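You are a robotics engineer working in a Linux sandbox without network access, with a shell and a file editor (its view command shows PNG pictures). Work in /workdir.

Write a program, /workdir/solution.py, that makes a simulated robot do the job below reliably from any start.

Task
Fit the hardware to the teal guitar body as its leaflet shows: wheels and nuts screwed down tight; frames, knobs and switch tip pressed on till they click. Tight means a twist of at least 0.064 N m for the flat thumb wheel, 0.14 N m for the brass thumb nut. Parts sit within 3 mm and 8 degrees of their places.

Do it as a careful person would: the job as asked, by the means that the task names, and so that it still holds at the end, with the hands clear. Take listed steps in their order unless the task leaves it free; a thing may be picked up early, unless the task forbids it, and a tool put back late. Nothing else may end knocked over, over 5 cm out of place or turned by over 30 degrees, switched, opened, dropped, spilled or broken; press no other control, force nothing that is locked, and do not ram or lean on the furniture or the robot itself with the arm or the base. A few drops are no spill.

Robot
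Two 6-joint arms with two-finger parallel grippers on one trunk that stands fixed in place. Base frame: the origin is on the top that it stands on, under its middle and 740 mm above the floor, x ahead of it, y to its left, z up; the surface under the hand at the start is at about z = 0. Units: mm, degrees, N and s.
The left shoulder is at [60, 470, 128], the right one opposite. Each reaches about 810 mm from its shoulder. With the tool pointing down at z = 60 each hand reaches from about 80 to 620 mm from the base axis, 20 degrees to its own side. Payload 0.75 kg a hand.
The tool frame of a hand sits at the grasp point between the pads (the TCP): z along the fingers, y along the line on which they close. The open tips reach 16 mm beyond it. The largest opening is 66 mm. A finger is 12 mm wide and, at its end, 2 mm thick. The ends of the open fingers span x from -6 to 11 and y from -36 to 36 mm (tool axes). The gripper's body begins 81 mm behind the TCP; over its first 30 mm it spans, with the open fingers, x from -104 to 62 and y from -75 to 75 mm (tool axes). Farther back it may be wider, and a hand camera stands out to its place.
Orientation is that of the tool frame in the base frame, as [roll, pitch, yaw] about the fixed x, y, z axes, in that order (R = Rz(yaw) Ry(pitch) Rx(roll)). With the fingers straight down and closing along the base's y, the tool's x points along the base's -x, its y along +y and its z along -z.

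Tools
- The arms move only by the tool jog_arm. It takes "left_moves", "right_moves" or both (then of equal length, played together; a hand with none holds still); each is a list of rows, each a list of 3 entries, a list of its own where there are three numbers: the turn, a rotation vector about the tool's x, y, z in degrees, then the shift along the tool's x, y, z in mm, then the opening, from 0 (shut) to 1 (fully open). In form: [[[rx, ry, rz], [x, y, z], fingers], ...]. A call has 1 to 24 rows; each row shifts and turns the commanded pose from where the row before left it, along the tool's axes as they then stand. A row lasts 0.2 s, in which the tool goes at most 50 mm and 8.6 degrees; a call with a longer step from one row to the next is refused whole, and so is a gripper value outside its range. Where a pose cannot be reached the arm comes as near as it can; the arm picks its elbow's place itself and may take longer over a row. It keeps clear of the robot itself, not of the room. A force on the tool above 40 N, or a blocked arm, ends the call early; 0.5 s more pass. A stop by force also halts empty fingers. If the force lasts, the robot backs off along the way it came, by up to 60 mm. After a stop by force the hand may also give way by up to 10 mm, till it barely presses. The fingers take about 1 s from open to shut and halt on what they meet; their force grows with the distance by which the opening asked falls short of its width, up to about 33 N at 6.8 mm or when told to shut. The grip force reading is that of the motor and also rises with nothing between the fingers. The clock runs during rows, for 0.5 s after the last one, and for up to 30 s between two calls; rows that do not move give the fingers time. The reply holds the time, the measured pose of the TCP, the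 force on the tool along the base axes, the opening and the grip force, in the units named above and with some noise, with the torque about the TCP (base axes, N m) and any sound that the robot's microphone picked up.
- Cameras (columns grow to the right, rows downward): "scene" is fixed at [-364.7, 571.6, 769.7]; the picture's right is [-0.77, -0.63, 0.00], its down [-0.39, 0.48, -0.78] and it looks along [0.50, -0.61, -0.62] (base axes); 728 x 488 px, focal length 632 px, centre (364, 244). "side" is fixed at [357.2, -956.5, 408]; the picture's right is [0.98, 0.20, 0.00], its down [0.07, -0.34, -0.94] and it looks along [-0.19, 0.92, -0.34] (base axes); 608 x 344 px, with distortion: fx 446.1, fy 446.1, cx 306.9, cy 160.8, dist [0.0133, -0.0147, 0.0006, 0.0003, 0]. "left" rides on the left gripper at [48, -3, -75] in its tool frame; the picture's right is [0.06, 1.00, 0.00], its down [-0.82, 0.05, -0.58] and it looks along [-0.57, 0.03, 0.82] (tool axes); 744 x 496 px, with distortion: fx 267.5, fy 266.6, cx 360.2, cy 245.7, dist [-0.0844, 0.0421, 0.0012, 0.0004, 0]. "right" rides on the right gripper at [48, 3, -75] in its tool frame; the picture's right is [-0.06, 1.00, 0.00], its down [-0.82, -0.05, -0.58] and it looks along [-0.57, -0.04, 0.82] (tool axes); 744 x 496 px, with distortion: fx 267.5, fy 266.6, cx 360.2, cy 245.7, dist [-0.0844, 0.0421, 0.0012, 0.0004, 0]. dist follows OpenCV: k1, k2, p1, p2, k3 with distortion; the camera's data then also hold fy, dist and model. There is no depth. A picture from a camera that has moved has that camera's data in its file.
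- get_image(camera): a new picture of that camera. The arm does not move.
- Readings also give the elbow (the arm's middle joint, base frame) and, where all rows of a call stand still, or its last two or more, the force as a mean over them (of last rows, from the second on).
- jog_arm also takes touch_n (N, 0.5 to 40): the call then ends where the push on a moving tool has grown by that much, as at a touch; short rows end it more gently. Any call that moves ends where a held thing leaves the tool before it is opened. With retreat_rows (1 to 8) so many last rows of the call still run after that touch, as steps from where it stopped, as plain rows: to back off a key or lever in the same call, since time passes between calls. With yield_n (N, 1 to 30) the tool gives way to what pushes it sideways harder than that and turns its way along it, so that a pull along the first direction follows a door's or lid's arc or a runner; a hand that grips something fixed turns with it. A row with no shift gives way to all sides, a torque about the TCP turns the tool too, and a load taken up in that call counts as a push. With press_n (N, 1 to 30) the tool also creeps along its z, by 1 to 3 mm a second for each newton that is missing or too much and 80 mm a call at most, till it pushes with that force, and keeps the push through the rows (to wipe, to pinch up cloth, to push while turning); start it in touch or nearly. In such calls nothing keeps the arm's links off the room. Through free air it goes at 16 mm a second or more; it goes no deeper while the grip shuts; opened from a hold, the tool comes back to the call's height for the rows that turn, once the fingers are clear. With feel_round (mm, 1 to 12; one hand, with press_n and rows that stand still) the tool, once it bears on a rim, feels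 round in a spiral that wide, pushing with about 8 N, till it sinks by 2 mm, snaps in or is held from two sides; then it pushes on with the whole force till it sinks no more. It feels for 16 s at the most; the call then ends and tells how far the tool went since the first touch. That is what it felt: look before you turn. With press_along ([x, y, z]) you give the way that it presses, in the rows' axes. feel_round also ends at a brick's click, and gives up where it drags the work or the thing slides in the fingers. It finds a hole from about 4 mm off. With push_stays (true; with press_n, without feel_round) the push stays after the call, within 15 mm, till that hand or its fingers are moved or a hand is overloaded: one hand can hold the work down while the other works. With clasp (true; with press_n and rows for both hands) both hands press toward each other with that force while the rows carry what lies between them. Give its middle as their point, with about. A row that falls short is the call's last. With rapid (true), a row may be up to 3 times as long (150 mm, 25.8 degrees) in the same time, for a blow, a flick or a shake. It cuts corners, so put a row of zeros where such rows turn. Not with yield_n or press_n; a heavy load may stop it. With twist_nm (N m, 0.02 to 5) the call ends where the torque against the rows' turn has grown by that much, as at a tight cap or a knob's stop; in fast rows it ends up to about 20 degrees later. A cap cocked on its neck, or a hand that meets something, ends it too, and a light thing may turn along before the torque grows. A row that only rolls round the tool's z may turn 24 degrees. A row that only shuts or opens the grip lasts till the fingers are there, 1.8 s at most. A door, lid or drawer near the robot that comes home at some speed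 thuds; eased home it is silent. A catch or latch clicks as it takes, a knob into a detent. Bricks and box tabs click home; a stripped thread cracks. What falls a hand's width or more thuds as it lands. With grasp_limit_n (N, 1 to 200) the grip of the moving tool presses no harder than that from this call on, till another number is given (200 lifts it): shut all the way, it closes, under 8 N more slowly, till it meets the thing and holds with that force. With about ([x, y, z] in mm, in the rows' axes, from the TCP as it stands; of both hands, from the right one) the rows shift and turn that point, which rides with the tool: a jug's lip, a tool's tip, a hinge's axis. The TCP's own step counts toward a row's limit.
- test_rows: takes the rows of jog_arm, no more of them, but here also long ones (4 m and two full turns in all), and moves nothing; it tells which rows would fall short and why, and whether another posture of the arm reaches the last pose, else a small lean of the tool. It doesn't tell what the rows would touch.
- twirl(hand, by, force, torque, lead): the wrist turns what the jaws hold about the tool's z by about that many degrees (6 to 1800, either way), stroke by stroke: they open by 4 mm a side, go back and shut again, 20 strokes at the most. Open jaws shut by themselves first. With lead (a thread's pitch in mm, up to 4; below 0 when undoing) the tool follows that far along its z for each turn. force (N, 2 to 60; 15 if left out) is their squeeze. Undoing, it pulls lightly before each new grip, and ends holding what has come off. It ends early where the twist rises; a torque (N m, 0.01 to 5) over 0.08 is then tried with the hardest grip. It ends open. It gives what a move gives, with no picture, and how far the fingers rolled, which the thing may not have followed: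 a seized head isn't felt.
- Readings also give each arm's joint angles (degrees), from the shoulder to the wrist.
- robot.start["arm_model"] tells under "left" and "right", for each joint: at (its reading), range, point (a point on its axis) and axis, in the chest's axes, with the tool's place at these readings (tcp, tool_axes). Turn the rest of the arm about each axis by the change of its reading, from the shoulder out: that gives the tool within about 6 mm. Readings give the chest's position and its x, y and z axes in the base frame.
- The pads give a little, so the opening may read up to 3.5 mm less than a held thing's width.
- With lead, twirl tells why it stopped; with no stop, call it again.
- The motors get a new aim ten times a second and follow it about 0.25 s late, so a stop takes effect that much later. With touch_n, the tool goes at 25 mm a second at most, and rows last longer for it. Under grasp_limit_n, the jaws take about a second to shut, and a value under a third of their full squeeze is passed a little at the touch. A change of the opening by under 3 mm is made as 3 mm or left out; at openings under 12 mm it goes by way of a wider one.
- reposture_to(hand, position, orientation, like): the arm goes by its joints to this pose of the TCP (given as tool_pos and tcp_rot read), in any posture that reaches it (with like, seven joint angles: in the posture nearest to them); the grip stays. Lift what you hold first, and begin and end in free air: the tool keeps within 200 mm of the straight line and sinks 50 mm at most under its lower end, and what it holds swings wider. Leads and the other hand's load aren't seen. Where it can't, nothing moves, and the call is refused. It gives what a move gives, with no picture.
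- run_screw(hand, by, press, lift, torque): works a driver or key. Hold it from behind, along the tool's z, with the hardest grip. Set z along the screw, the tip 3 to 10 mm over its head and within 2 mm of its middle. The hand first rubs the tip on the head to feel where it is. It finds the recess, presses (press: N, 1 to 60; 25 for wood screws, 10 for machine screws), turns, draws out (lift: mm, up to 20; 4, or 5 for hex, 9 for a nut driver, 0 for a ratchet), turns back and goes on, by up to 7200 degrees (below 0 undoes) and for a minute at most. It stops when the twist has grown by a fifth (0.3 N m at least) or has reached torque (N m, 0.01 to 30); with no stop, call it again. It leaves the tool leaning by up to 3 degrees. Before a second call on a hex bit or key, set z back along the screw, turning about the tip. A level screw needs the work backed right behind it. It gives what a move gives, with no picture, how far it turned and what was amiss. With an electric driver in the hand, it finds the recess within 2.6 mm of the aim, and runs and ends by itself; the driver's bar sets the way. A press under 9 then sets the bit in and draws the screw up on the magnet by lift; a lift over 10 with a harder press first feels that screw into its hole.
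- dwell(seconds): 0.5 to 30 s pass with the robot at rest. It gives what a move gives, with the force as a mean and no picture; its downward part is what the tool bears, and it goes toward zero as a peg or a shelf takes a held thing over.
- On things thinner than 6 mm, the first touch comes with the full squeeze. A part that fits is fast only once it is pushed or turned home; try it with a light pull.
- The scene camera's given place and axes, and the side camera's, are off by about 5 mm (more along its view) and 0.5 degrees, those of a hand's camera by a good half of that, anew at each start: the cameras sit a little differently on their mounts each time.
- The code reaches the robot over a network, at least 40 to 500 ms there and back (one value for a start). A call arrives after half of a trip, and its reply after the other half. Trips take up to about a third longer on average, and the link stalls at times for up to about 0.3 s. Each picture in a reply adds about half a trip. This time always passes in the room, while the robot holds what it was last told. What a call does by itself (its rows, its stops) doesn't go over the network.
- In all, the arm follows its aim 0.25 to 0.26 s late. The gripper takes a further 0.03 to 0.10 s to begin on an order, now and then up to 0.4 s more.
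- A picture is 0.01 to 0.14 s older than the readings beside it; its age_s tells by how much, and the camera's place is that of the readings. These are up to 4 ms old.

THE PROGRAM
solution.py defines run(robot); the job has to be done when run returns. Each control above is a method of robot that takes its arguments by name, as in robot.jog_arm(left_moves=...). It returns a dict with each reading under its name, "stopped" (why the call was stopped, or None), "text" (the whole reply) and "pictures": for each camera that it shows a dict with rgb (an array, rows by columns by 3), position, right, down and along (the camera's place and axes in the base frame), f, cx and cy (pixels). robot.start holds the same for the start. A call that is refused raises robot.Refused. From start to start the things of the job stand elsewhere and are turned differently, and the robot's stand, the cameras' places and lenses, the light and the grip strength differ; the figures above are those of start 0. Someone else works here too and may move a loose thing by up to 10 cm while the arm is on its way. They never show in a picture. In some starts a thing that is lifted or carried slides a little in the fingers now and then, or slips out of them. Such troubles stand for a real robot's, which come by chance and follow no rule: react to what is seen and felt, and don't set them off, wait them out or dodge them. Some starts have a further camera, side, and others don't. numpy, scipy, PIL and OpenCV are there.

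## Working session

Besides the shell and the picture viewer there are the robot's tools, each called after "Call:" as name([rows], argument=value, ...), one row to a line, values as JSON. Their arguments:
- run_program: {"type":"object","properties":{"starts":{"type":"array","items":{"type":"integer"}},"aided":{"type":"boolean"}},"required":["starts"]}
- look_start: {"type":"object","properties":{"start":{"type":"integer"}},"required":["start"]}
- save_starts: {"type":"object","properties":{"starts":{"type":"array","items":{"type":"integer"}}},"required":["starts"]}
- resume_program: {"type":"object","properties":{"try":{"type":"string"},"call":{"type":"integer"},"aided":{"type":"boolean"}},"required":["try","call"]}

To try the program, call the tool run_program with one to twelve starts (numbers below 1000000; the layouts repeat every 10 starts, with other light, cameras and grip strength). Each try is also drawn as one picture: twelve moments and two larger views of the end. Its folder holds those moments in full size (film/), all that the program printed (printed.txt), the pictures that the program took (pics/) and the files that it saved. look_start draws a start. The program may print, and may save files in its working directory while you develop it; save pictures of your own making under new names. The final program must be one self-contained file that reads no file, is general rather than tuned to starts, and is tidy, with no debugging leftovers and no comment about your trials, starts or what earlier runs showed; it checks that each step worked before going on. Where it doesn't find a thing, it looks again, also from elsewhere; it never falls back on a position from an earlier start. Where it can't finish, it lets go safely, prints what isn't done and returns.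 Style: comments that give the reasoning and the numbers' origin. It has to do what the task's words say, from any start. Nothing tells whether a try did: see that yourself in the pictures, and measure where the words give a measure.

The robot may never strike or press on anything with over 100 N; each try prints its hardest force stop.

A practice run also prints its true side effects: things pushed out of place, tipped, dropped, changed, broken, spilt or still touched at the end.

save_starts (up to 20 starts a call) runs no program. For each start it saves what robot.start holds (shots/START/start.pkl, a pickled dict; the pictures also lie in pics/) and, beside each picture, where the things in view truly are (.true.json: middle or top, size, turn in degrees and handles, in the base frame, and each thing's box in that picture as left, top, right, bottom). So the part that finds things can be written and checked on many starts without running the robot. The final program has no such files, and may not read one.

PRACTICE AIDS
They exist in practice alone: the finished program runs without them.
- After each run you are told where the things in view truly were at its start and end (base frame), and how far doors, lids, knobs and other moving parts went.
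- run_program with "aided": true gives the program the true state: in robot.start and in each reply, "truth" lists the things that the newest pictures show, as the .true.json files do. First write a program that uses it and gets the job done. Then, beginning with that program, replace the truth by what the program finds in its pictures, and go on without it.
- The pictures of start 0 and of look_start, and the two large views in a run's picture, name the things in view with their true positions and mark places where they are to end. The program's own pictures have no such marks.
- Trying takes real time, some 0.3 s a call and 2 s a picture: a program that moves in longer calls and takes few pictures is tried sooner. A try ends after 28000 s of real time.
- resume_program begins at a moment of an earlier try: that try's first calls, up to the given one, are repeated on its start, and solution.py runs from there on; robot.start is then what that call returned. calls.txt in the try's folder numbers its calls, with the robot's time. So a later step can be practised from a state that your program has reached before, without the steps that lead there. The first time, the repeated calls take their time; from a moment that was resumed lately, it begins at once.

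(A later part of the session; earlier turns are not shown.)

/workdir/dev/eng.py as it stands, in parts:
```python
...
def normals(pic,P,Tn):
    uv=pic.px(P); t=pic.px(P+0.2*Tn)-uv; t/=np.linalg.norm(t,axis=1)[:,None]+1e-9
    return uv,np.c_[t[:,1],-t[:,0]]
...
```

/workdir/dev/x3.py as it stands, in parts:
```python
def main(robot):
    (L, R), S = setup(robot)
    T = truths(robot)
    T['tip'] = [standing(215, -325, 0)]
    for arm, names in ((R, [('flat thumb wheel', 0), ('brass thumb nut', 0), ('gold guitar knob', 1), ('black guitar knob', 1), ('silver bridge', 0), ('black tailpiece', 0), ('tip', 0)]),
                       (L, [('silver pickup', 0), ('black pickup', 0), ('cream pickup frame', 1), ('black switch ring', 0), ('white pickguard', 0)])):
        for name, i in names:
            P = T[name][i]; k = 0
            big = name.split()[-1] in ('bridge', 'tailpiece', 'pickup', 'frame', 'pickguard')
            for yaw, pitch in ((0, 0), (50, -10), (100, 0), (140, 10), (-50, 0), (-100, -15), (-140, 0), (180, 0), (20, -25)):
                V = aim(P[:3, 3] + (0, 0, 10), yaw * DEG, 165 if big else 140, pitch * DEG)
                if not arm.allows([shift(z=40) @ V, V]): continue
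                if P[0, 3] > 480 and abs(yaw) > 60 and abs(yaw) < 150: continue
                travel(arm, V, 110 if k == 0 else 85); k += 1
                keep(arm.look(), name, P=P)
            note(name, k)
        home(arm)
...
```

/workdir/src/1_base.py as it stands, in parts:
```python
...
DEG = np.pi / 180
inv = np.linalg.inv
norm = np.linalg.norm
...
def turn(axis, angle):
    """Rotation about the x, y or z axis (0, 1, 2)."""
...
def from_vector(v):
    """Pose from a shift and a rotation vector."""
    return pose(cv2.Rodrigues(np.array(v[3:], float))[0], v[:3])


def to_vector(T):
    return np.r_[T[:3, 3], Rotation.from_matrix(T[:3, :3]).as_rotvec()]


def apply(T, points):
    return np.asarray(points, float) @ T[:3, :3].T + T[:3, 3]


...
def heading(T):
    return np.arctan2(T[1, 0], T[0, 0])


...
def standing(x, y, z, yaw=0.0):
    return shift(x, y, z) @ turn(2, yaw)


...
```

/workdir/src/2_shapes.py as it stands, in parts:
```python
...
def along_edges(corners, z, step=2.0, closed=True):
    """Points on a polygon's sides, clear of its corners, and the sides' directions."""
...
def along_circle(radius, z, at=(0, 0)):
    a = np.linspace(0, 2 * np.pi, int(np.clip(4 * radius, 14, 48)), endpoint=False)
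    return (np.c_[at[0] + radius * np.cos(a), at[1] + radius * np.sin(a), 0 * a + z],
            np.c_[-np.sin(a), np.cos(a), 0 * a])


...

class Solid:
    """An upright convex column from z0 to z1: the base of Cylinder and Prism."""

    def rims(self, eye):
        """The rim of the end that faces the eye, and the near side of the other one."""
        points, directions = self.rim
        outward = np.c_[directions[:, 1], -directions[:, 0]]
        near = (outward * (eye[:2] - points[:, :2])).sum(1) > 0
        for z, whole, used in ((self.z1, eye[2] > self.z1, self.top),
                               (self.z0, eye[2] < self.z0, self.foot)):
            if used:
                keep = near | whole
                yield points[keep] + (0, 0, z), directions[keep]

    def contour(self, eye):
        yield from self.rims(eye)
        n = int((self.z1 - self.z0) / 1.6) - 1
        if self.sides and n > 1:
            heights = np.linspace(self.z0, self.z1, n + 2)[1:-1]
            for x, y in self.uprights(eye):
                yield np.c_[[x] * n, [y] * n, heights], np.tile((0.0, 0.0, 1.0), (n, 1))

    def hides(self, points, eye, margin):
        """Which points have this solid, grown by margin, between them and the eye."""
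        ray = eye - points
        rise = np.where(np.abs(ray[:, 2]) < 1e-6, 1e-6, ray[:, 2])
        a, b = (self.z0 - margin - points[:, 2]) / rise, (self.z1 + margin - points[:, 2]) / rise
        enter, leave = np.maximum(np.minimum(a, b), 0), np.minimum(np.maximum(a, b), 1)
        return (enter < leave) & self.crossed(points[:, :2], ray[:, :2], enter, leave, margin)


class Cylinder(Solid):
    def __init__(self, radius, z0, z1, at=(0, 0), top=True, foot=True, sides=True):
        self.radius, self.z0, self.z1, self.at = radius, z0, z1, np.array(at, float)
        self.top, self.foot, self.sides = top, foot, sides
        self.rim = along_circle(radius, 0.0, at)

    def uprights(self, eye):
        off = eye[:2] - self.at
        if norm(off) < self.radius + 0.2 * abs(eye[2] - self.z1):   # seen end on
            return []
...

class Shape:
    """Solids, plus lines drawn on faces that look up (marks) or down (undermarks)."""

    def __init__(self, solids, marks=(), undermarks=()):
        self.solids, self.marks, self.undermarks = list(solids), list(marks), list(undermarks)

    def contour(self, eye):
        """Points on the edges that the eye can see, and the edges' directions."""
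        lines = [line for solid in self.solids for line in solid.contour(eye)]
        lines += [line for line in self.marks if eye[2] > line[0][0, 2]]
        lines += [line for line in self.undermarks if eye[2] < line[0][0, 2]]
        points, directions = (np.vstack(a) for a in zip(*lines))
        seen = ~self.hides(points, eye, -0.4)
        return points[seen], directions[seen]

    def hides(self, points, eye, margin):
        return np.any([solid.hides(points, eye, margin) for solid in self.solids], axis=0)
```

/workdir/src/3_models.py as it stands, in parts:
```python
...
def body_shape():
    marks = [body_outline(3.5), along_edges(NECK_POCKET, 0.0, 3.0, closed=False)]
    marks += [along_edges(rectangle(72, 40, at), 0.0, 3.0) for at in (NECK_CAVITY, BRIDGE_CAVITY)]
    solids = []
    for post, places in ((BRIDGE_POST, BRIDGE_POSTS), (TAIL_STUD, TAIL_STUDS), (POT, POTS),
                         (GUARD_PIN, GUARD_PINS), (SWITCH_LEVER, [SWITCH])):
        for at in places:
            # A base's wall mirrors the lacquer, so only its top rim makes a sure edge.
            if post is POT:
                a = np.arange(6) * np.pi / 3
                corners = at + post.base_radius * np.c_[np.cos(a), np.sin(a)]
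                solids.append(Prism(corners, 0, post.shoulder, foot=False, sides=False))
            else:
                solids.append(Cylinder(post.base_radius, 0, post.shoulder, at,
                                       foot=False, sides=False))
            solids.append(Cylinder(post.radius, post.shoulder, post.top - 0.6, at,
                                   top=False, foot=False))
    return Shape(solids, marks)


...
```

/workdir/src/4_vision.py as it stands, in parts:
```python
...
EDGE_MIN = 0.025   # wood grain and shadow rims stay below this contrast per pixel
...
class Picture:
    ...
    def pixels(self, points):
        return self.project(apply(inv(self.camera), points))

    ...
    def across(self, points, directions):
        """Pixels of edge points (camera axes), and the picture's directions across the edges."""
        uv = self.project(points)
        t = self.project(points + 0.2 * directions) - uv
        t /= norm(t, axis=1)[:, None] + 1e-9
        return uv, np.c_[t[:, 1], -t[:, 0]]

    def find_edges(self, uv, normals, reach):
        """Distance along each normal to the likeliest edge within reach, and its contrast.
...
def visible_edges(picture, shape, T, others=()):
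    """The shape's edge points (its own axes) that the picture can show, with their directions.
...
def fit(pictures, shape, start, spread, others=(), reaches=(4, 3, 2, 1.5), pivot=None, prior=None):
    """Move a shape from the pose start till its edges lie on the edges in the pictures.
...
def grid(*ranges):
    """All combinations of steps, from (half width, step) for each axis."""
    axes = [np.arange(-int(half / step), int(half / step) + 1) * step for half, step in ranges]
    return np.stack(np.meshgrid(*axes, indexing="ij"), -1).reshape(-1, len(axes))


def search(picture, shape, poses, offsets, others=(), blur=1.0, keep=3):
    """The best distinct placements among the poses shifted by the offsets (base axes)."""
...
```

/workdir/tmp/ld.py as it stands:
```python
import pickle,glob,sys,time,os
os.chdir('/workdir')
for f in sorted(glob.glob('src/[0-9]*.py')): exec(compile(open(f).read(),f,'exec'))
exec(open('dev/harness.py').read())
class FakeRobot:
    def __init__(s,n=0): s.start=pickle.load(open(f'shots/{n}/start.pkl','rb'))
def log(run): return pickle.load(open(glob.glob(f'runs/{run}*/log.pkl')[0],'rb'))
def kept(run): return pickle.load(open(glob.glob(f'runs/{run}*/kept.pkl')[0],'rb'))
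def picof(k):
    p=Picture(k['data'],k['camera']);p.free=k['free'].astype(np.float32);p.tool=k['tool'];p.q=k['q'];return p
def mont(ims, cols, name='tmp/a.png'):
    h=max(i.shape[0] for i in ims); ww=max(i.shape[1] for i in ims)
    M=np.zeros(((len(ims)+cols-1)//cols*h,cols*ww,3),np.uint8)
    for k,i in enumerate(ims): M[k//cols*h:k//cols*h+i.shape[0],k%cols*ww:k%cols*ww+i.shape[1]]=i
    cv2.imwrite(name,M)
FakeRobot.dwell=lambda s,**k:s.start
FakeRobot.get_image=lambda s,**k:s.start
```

```bash
cd /workdir && cut -c1-200 runs/010_start0/notes.txt
```

```text
[6] 0 18 
 260 -...............
 230 ................
 200 ................
 170 ###........#####
 140 ######.....#####
 110 #########..#####
  80 ################
  50 ##############-#
  20 ################
 -10 ##############-#
 -40 ##############-#
[6] 0 110 
 260 -...............
 230 -...............
 200 -...............
 170 -##.............
 140 ######..........
 110 #########....###
  80 ################
  50 ################
  20 ################
 -10 ##############-#
 -40 -#############-#
[6] 90 18 
 260 -...............
 230 ...............#
 200 ............####
 170 ###.........####
 140 ######......####
 110 #########..#####
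  80 ################
  50 ##############-#
  20 ################
 -10 ##############-#
 -40 ##############-#
[6] 90 110 
 260 -...............
 230 -...............
 200 -...............
 170 -##.............
 140 ######.......###
 110 #########....###
  80 ############.###
  50 ################
  20 ################
 -10 ##############-#
 -40 -#############-#
[6] 180 18 
 260 -.............--
 230 ..............--
 200 .............#-#
 170 ###........###-#
 140 ######.....###-#
 110 #########..#####
  80 ################
  50 ##############-#
  20 ################
 -10 ##############-#
 -40 ##############-#
[6] 180 110 
 260 -.............--
 230 -.............--
 200 -.............-.
 170 -##...........-.
 140 ######........-.
 110 #########....###
  80 ################
  50 ################
  20 ################
 -10 ##############-#
 -40 -#############-#
[6] real 115 cpu 2
```

```bash
cd /workdir && python3 - <<'E'
import pickle
m=pickle.load(open('runs/010_start0/map.pkl','rb'))
for k,t in m.items():
    if k[0]==0 and k[1]==18 and (k[3] in(-20,-180,-300,-460)) and 'short' in t: print(k,t[28:].replace('degrees','deg').replace("the arm would meet the robot's body",'BODY').replace('reaches the last pose from here',''))
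E
```

```text
(0, 18, 170, -460)  row 3 (row 3: BODY; short by 36.0 mm and 2.0 deg; no clear posture )
(0, 18, 140, -20)  row 3 (row 3: BODY; short by 50.0 mm and 7.0 deg; no clear posture ; it does with the tool turned by [-11.0, 11.0, 0.0] deg about the base axes)
(0, 18, 140, -460)  row 3 (row 3: BODY; short by 68.0 mm and 3.0 deg; no clear posture )
(0, 18, 110, -20)  row 3 (row 3: BODY; short by 97.0 mm and 14.0 deg; no clear posture ; it does with the tool turned by [0.0, 30.0, 0.0] deg about the base axes)
(0, 18, 110, -180)  row 3 (row 3: BODY; short by 25.0 mm and 5.0 deg; no clear posture ; it does with the tool turned by [-11.0, 11.0, 0.0] deg about the base axes)
(0, 18, 110, -460)  row 3 (row 3: BODY; short by 99.0 mm and 2.0 deg; no clear posture )
(0, 18, 80, -20)  row 3 (row 3: BODY; short by 135.0 mm and 20.0 deg; no clear posture ; it does with the tool turned by [0.0, 30.0, 0.0] deg about the base axes)
(0, 18, 80, -180)  row 3 (row 3: BODY; short by 65.0 mm and 13.0 deg; no clear posture ; it does with the tool turned by [0.0, 15.0, 0.0] deg about the base axes)
(0, 18, 80, -300)  row 3 (row 3: BODY; short by 42.0 mm and 9.0 deg; no clear posture ; it does with the tool turned by [-11.0, 11.0, 0.0] deg about the base axes)
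(0, 18, 80, -460)  row 3 (row 3: BODY; short by 128.0 mm and 5.0 deg; no clear posture )
(0, 18, 50, -20)  row 3 (row 3: BODY; short by 171.0 mm and 27.0 deg; no clear posture )
(0, 18, 50, -180)  row 3 (row 3: BODY; short by 100.0 mm and 20.0 deg; no clear posture ; it does with the tool turned by [0.0, 30.0, 0.0] deg about the base axes)
(0, 18, 50, -300)  row 3 (row 3: BODY; short by 106.0 mm and 25.0 deg; no clear posture ; it does with the tool turned by [-21.0, 21.0, -1.0] deg about the base axes)
(0, 18, 20, -20)  row 3 (row 3: BODY; short by 204.0 mm and 32.0 deg; no clear posture )
(0, 18, 20, -180)  row 3 (row 3: BODY; short by 133.0 mm and 28.0 deg; no clear posture )
(0, 18, 20, -300)  row 3 (row 3: BODY; short by 141.0 mm and 36.0 deg; no clear posture )
(0, 18, 20, -460)  row 3 (row 3: BODY; short by 163.0 mm and 73.0 deg; no clear posture )
(0, 18, -10, -20)  row 3 (row 3: BODY; short by 235.0 mm and 37.0 deg; no clear posture )
(0, 18, -10, -180)  row 3 (row 3: BODY; short by 161.0 mm and 34.0 deg; no clear posture )
(0, 18, -10, -300)  row 3 (row 3: BODY; short by 168.0 mm and 43.0 deg; no clear posture )
(0, 18, -40, -20)  row 3 (row 3: BODY; short by 264.0 mm and 42.0 deg; no clear posture )
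(0, 18, -40, -180)  row 3 (row 3: BODY; short by 191.0 mm and 40.0 deg; no clear posture )
(0, 18, -40, -300)  row 3 (row 3: BODY; short by 172.0 mm and 45.0 deg; no clear posture )
```

View /workdir/runs/010_start0/film.png

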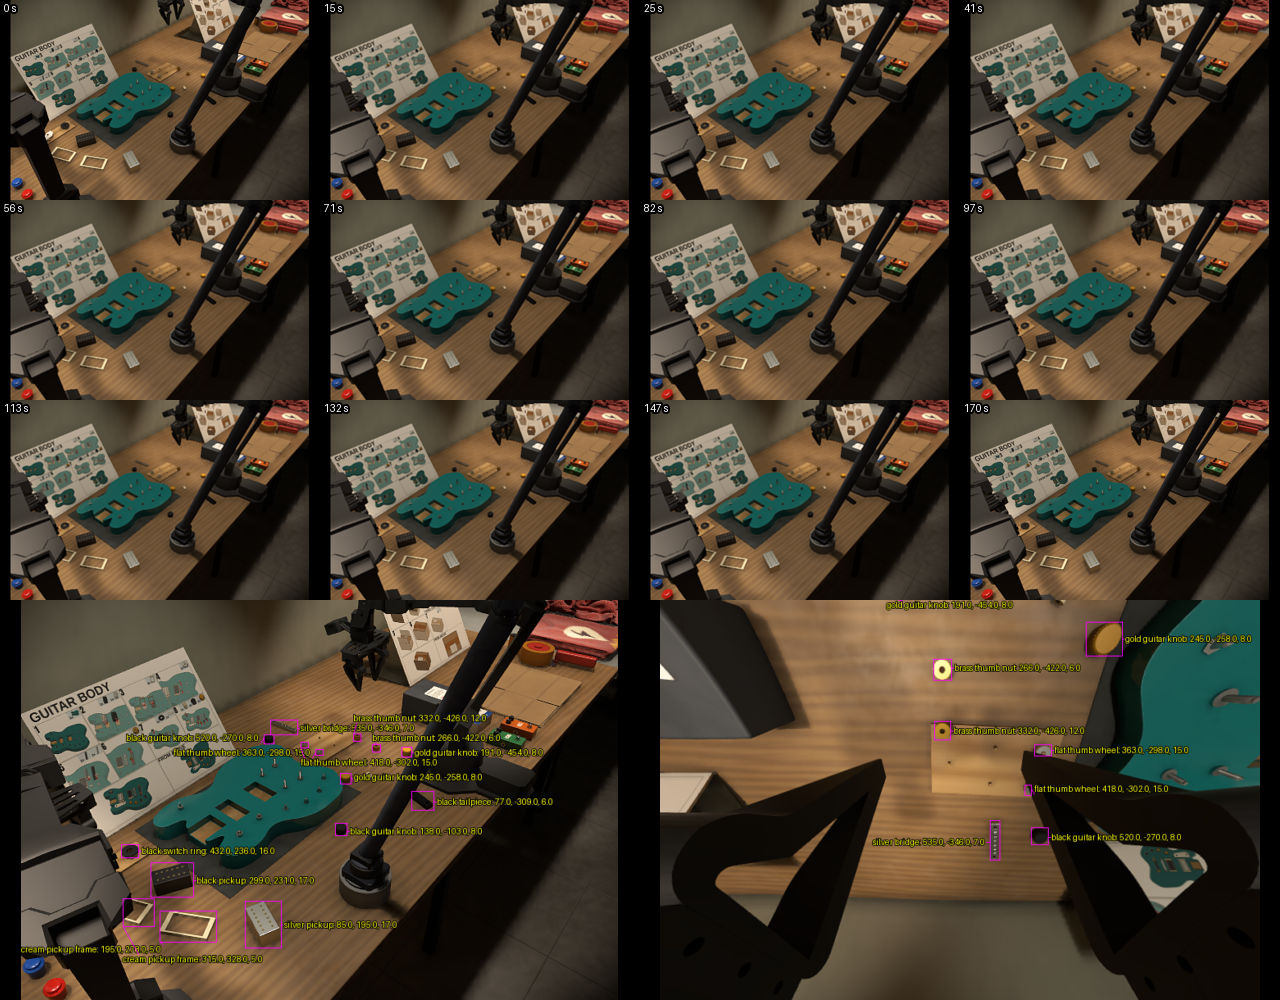

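```bash
cd /workdir
python3 - <<'E'
exec(open('/workdir/tmp/ld.py').read())
K=kept('009');ims={0:[],1:[]}
for k in K:
    if k['tag']=='body': continue
    p=picof(k);big=k['tag'].split()[-1] in ('bridge', 'tailpiece', 'pickup', 'frame', 'pickguard')
    uv=p.pixels(apply(k['P'],[[0,0,6]]))[0];r=130 if big else 50;z=(390 if big else 240)/2/r
    M=np.array([[z,0,z*(r-uv[0])],[0,z,z*(r-uv[1])]])
    im=cv2.warpAffine((255*(p.lens['rgb']/255)**.7).astype(np.uint8)[:,:,::-1],M,(int(2*r*z),)*2,flags=cv2.INTER_CUBIC)
    cv2.putText(im,f"{k['n']}",(3,14),0,.5,(0,255,255),1);ims[big].append(im)
mont(ims[0],7);mont(ims[1],5,'tmp/b.png')
E
```

```text
(no output)
```

View /workdir/tmp/a.png

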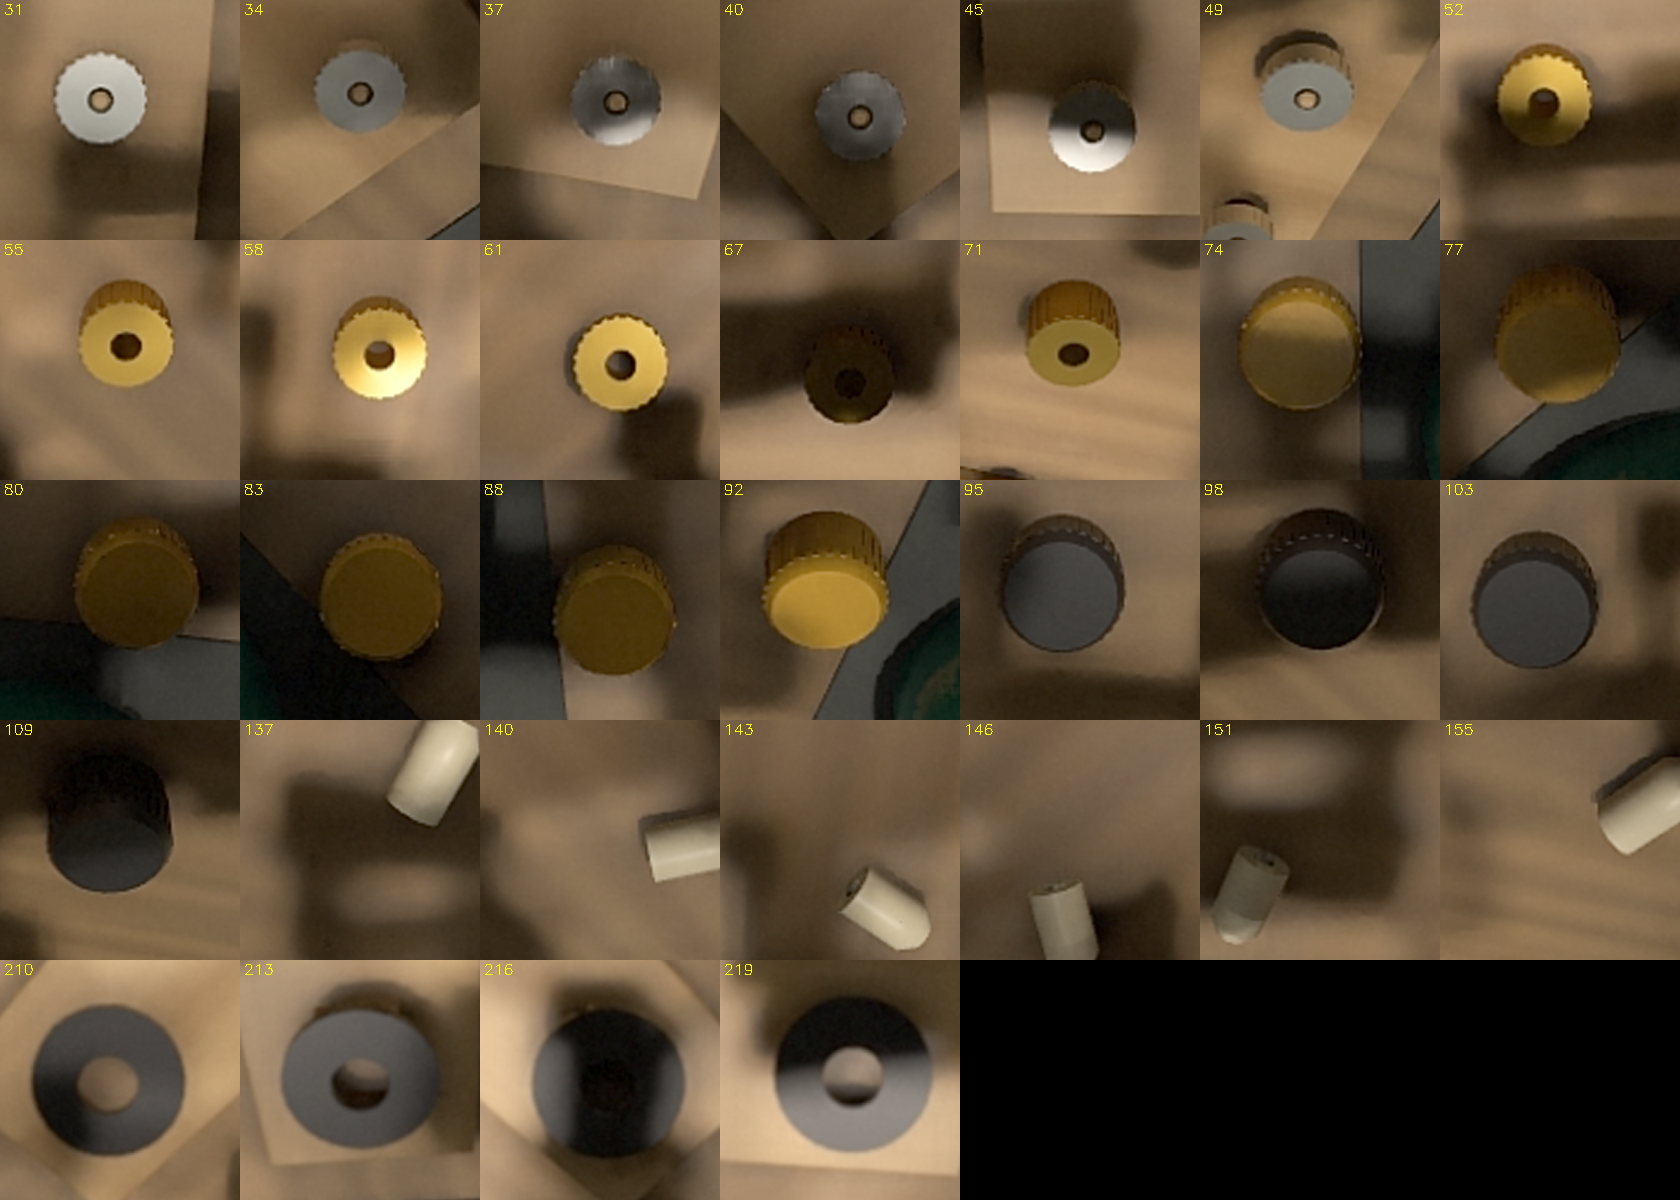

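View /workdir/tmp/b.png

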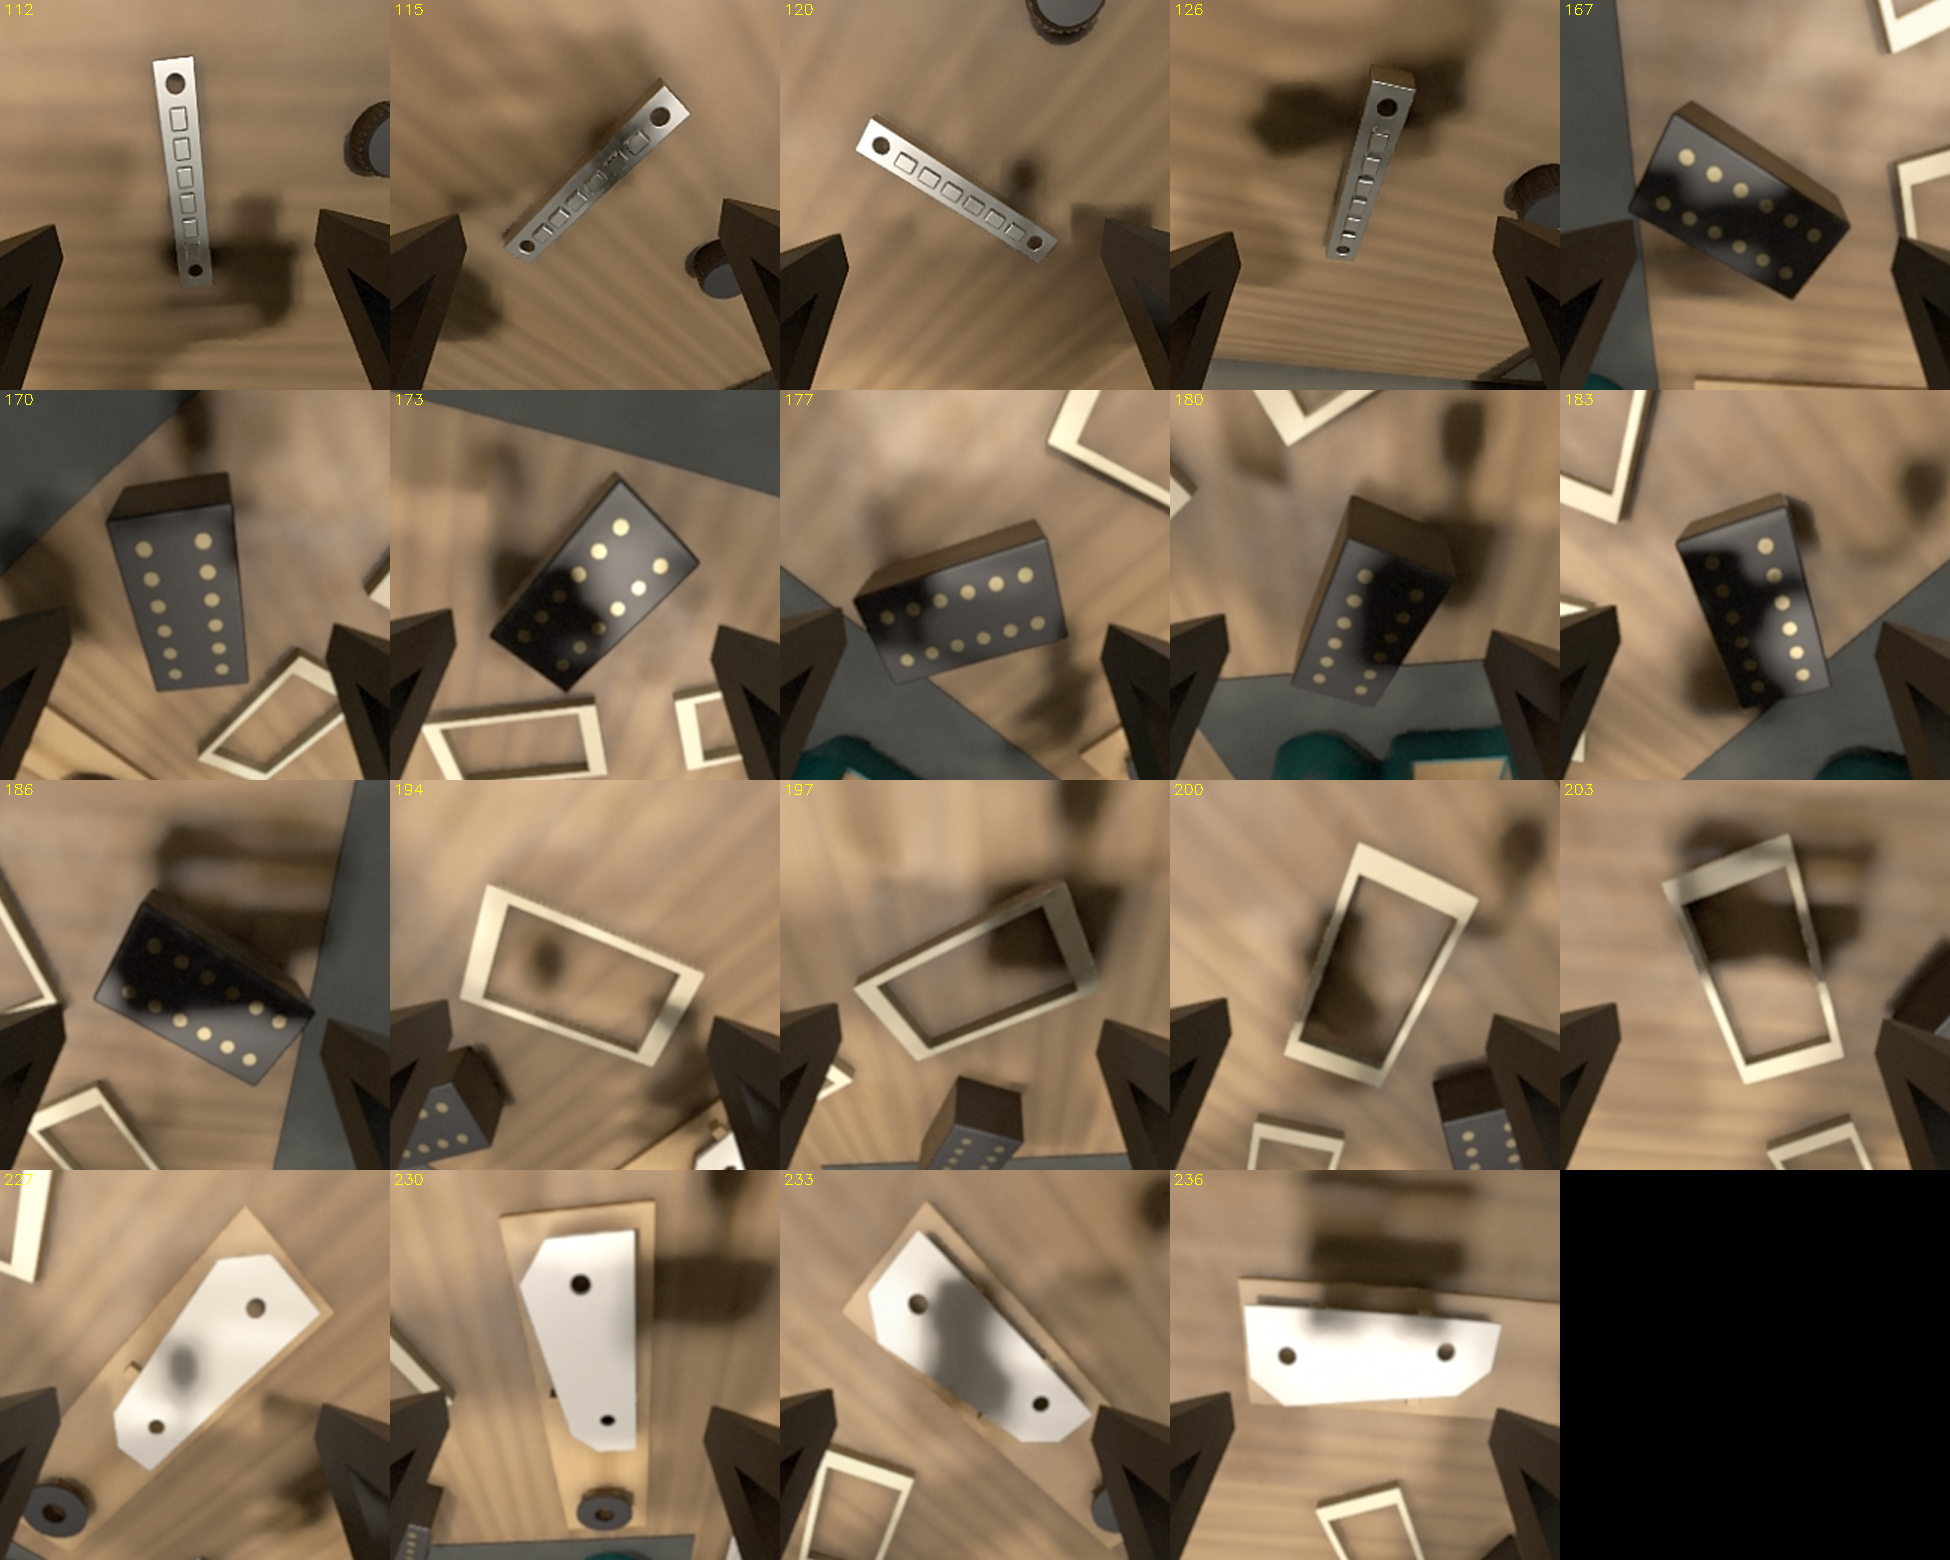

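```bash
cd /workdir && python3 - <<'E'
s=open('src/2_shapes.py').read()
a=s.index('class Solid:');b=s.index('class Shape:')
s=s[:a]+'''class Solid:
    """An upright convex column from z0 to z1: the base of Cylinder and Prism.

    edges names those that show in a picture: "top", "foot" and "sides".
    """

    def contour(self, eye):
        for name, (points, directions), faces_eye in (("top", self.top, eye[2] > self.z1),
                                                      ("foot", self.foot, eye[2] < self.z0)):
            if name in self.edges:
                outward = np.c_[directions[:, 1], -directions[:, 0]]
                keep = faces_eye | ((outward * (eye[:2] - points[:, :2])).sum(1) > 0)
                yield points[keep], directions[keep]
        n = int((self.z1 - self.z0) / 1.6) - 1
        if "sides" in self.edges and n > 1:
            for a, b in self.uprights(eye):
                a, b = np.r_[a, self.z0], np.r_[b, self.z1]
                yield np.linspace(a, b, n + 2)[1:-1], np.tile((b - a) / norm(b - a), (n, 1))

    def hides(self, points, eye, margin):
        """Which points have this solid, grown by margin, between them and the eye."""
        ray = eye - points
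        rise = np.where(np.abs(ray[:, 2]) < 1e-6, 1e-6, ray[:, 2])
        a, b = (self.z0 - margin - points[:, 2]) / rise, (self.z1 + margin - points[:, 2]) / rise
        enter, leave = np.maximum(np.minimum(a, b), 0), np.minimum(np.maximum(a, b), 1)
        return (enter < leave) & self.crossed(points[:, :2], ray[:, :2], enter, leave, margin)


class Cylinder(Solid):
    def __init__(self, radius, z0, z1, at=(0, 0), edges="top foot sides", top_radius=None):
        self.radius, self.top_radius = radius, top_radius or radius
        self.z0, self.z1, self.at, self.edges = z0, z1, np.array(at, float), edges
        self.top, self.foot = along_circle(self.top_radius, z1, at), along_circle(radius, z0, at)

    def uprights(self, eye):
        off = eye[:2] - self.at
        widening = (self.top_radius - self.radius) / (self.z1 - self.z0)
        radius = self.radius + widening * (eye[2] - self.z0)
        if norm(off) < abs(radius) + 0.2 * abs(eye[2] - self.z1):   # seen end on
            return []
        a = np.arctan2(off[1], off[0]) + np.array([-1, 1]) * np.arccos(radius / norm(off))
        return [(self.at + self.radius * d, self.at + self.top_radius * d)
                for d in np.c_[np.cos(a), np.sin(a)]]

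    def crossed(self, start, ray, enter, leave, margin):
        start = start - self.at
        t = np.clip(-(start * ray).sum(1) / ((ray * ray).sum(1) + 1e-9), enter, leave)
        return norm(start + t[:, None] * ray, axis=1) < self.top_radius + margin


class Prism(Solid):
    def __init__(self, corners, z0, z1, edges="top foot sides"):
        self.corners, self.z0, self.z1, self.edges = np.array(corners, float), z0, z1, edges
        self.top, self.foot = along_edges(corners, z1), along_edges(corners, z0)
        side = np.roll(self.corners, -1, 0) - self.corners
        self.normals = np.c_[side[:, 1], -side[:, 0]] / norm(side, axis=1)[:, None]

    def uprights(self, eye):
        near = (self.normals * (eye[:2] - self.corners)).sum(1) > 0
        return [(corner, corner) for corner in self.corners[near != np.roll(near, 1)]]

    def crossed(self, start, ray, enter, leave, margin):
        room = (self.normals * self.corners).sum(1) + margin - start @ self.normals.T
        rate = ray @ self.normals.T
        t = room / np.where(np.abs(rate) < 1e-9, 1e-9, rate)
        enter = np.maximum(enter, np.where(rate < 0, t, -np.inf).max(1))
        return enter < np.minimum(leave, np.where(rate >= 0, t, np.inf).min(1))


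'''+s[b:]
open('src/2_shapes.py','w').write(s)
s=open('src/3_models.py').read()
s=s.replace("Prism(corners, 0, post.shoulder, foot=False, sides=False)",'Prism(corners, 0, post.shoulder, edges="top")')
s=s.replace("""at,
                                       foot=False, sides=False))""",'at, edges="top"))')
s=s.replace("""at,
                                   top=False, foot=False))""",'at, edges="sides"))')
open('src/3_models.py','w').write(s)
E
cat > tmp/tune.py <<'E'
exec(open('/workdir/tmp/ld.py').read())
from scipy.optimize import least_squares
from scipy.spatial import cKDTree
def crop(p,shape,T,r,size=300,name=''):
    uv=p.pixels(apply(T,[[0,0,5]]))[0];z=size/2/r
    M=np.array([[z,0,z*(r-uv[0])],[0,z,z*(r-uv[1])]])
    im=cv2.warpAffine((255*(p.lens['rgb']/255)**.7).astype(np.uint8)[:,:,::-1],M,(size,size),flags=cv2.INTER_CUBIC)
    pts,_=visible_edges(p,shape,T)
    for u,v in p.pixels(apply(T,pts))@M[:,:2].T+M[:,2]: cv2.circle(im,(int(u*8),int(v*8)),7,(0,0,255),-1,cv2.LINE_AA,3)
    cv2.putText(im,name,(3,14),0,.45,(0,255,255),1);return im
def tune(make,x0,pics,starts,spread,sig,first=True,r=50,half=8):
    x=np.array(x0,float);sh=make(*x);poses=[]
    for p,T in zip(pics,starts):
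        c=search(p,sh,T if isinstance(T,list) else [T],grid((half,.7),(half,.7),(0,1)))
        poses.append(max((fit([p],sh,t,spread) for t in c),key=lambda f:f.support).pose)
    base=list(poses)
    for it in range(4):
        sh=make(*x);obs=[]
        for p,T in zip(pics,poses):
            pts,dr=visible_edges(p,sh,T);C=inv(p.camera)@T;uv,n=p.across(apply(C,pts),dr@C[:3,:3].T);m,c=p.find_edges(uv,n,[4,3,2,1.5][it]);k=c>EDGE_MIN
            obs.append((uv[k]+m[k,None]*n[k],n[k],np.sqrt(c[k]/(c[k]+.04))))
        def res(v):
            sh=make(*v[:len(x)]);R=[(v[:len(x)]-x0)/sig*.5]
            for i,(p,B,(o,n0,w)) in enumerate(zip(pics,base,obs)):
                d=v[len(x)+6*i:][:6];T=B@from_vector(d);pts,dr=sh.contour(apply(inv(T),p.camera[:3,3]));C=inv(p.camera)@T;uv,n=p.across(apply(C,pts),dr@C[:3,:3].T)
                j=cKDTree(np.c_[uv,n*6]).query(np.c_[o,n0*6])[1];R+=[((o-uv[j])*n[j]).sum(1)*w,d/spread*.5]
            return np.concatenate(R)
        v0=np.concatenate([x]+[to_vector(inv(B)@T) for B,T in zip(base,poses)])
        o=least_squares(res,v0,loss='soft_l1',f_scale=.4,max_nfev=5,x_scale=np.r_[sig,np.tile(spread,len(pics))],diff_step=None);x=o.x[:len(x)]
        poses=[B@from_vector(o.x[len(x)+6*i:][:6]) for i,B in enumerate(base)]
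    print('  params',x,'rms',np.median(np.abs(o.fun)).round(2));sh=make(*x)
    return x,poses,[crop(p,sh,T,r,name='%.2f z%.1f'%(fit([p],sh,T,spread,reaches=(1.5,)).support,T[2,3])) for p,T in zip(pics,poses)]
E
cat > tmp/t2.py <<'E'
exec(open('/workdir/tmp/tune.py').read())
K=kept('009');ims=[]
def get(tag): k=[k for k in K if k['tag']==tag];return [picof(a) for a in k],[a['P'] for a in k]
RS=[5,5,1.5,.01,.01,.001];YS=[5,5,1.5,.01,.01,.05]
def washer(r,h,hole): return Shape([Cylinder(r,0,h)],[along_circle(hole,h)])
def go(tag,make,x0,sig,sp,r,starts=None,**k):
    print(tag);P,T=get(tag);x,poses,im=tune(make,x0,P,[starts]*len(P) if starts else T,np.array(sp),np.array(sig,float),r=r,**k);ims.extend(im[:6]);print('   ',np.mean([p[:3,3] for p in poses],0)-T[0][:3,3],[round(heading(p)/DEG,1) for p in poses]);return poses
go('flat thumb wheel',washer,[9.4,6,2.6],[1,.3,1],RS,35)
go('brass thumb nut',washer,[9.4,12,3.1],[1,.5,1],RS,35)
knob=lambda r,h1,rt,h: Shape([Cylinder(r,0,h1),Cylinder(rt,h1,h,edges='top')])
go('gold guitar knob',knob,[12.4,14,11,16],[1,1,1,.3],RS,45)
go('black guitar knob',knob,[12.4,14,11,16],[1,1,1,.3],RS,45)
go('black switch ring',lambda r,hole:Shape([Cylinder(r,0,3,edges='top')],[along_circle(hole,3)]),[17.4,6.5],[1,1],RS,45)
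tip=lambda r,h1,rt,h: Shape([Cylinder(r,0,h1,edges='foot sides'),Cylinder(r,h1,h,edges='top sides',top_radius=rt)],[],[along_circle(2.3,0)])
go('tip',tip,[5.5,15,2.5,21],[1,2,1,2],[5,5,1.5,.1,.01,.001],40,starts=[standing(215,-325,5.5,a*DEG)@turn(1,np.pi/2) for a in range(0,360,10)],half=35)
mont(ims,6)
E
time python3 tmp/t2.py
```

```text
flat thumb wheel
  params [9.49 5.81 2.87] rms 0.12
    [-3.62 -3.97  0.82] [np.float64(-94.0), np.float64(-94.0), np.float64(-94.0), np.float64(-94.0), np.float64(-94.0), np.float64(-94.0)]
brass thumb nut
  params [ 9.47 11.44  3.19] rms 0.11
    [-4.64 -3.03  0.07] [np.float64(-98.0), np.float64(-98.0), np.float64(-98.0), np.float64(-98.0), np.float64(-98.0), np.float64(-98.0)]
gold guitar knob
  params [12.59 12.85 10.96 15.57] rms 0.18
    [-3.44 -3.98 -0.1 ] [np.float64(-179.0), np.float64(-179.0), np.float64(-179.0), np.float64(-179.0), np.float64(-179.0), np.float64(-179.0)]
black guitar knob
  params [12.69 12.81 11.03 15.7 ] rms 0.2
    [-4.18 -3.34  0.68] [np.float64(73.0), np.float64(73.0), np.float64(73.0), np.float64(73.0)]
black switch ring
  params [17.4   6.45] rms 0.13
    [-0.5  -3.08  0.21] [np.float64(-91.0), np.float64(-91.0), np.float64(-91.0), np.float64(-91.0)]
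tip
  params [ 5.95 16.07  3.24 20.92] rms 0.19
    [-5.97 13.34  4.46] [np.float64(-33.4), np.float64(155.2), np.float64(-30.2), np.float64(60.6), np.float64(-119.2), np.float64(154.3)]
real	0m14.580s
user	0m20.167s
sys	0m0.426s
```

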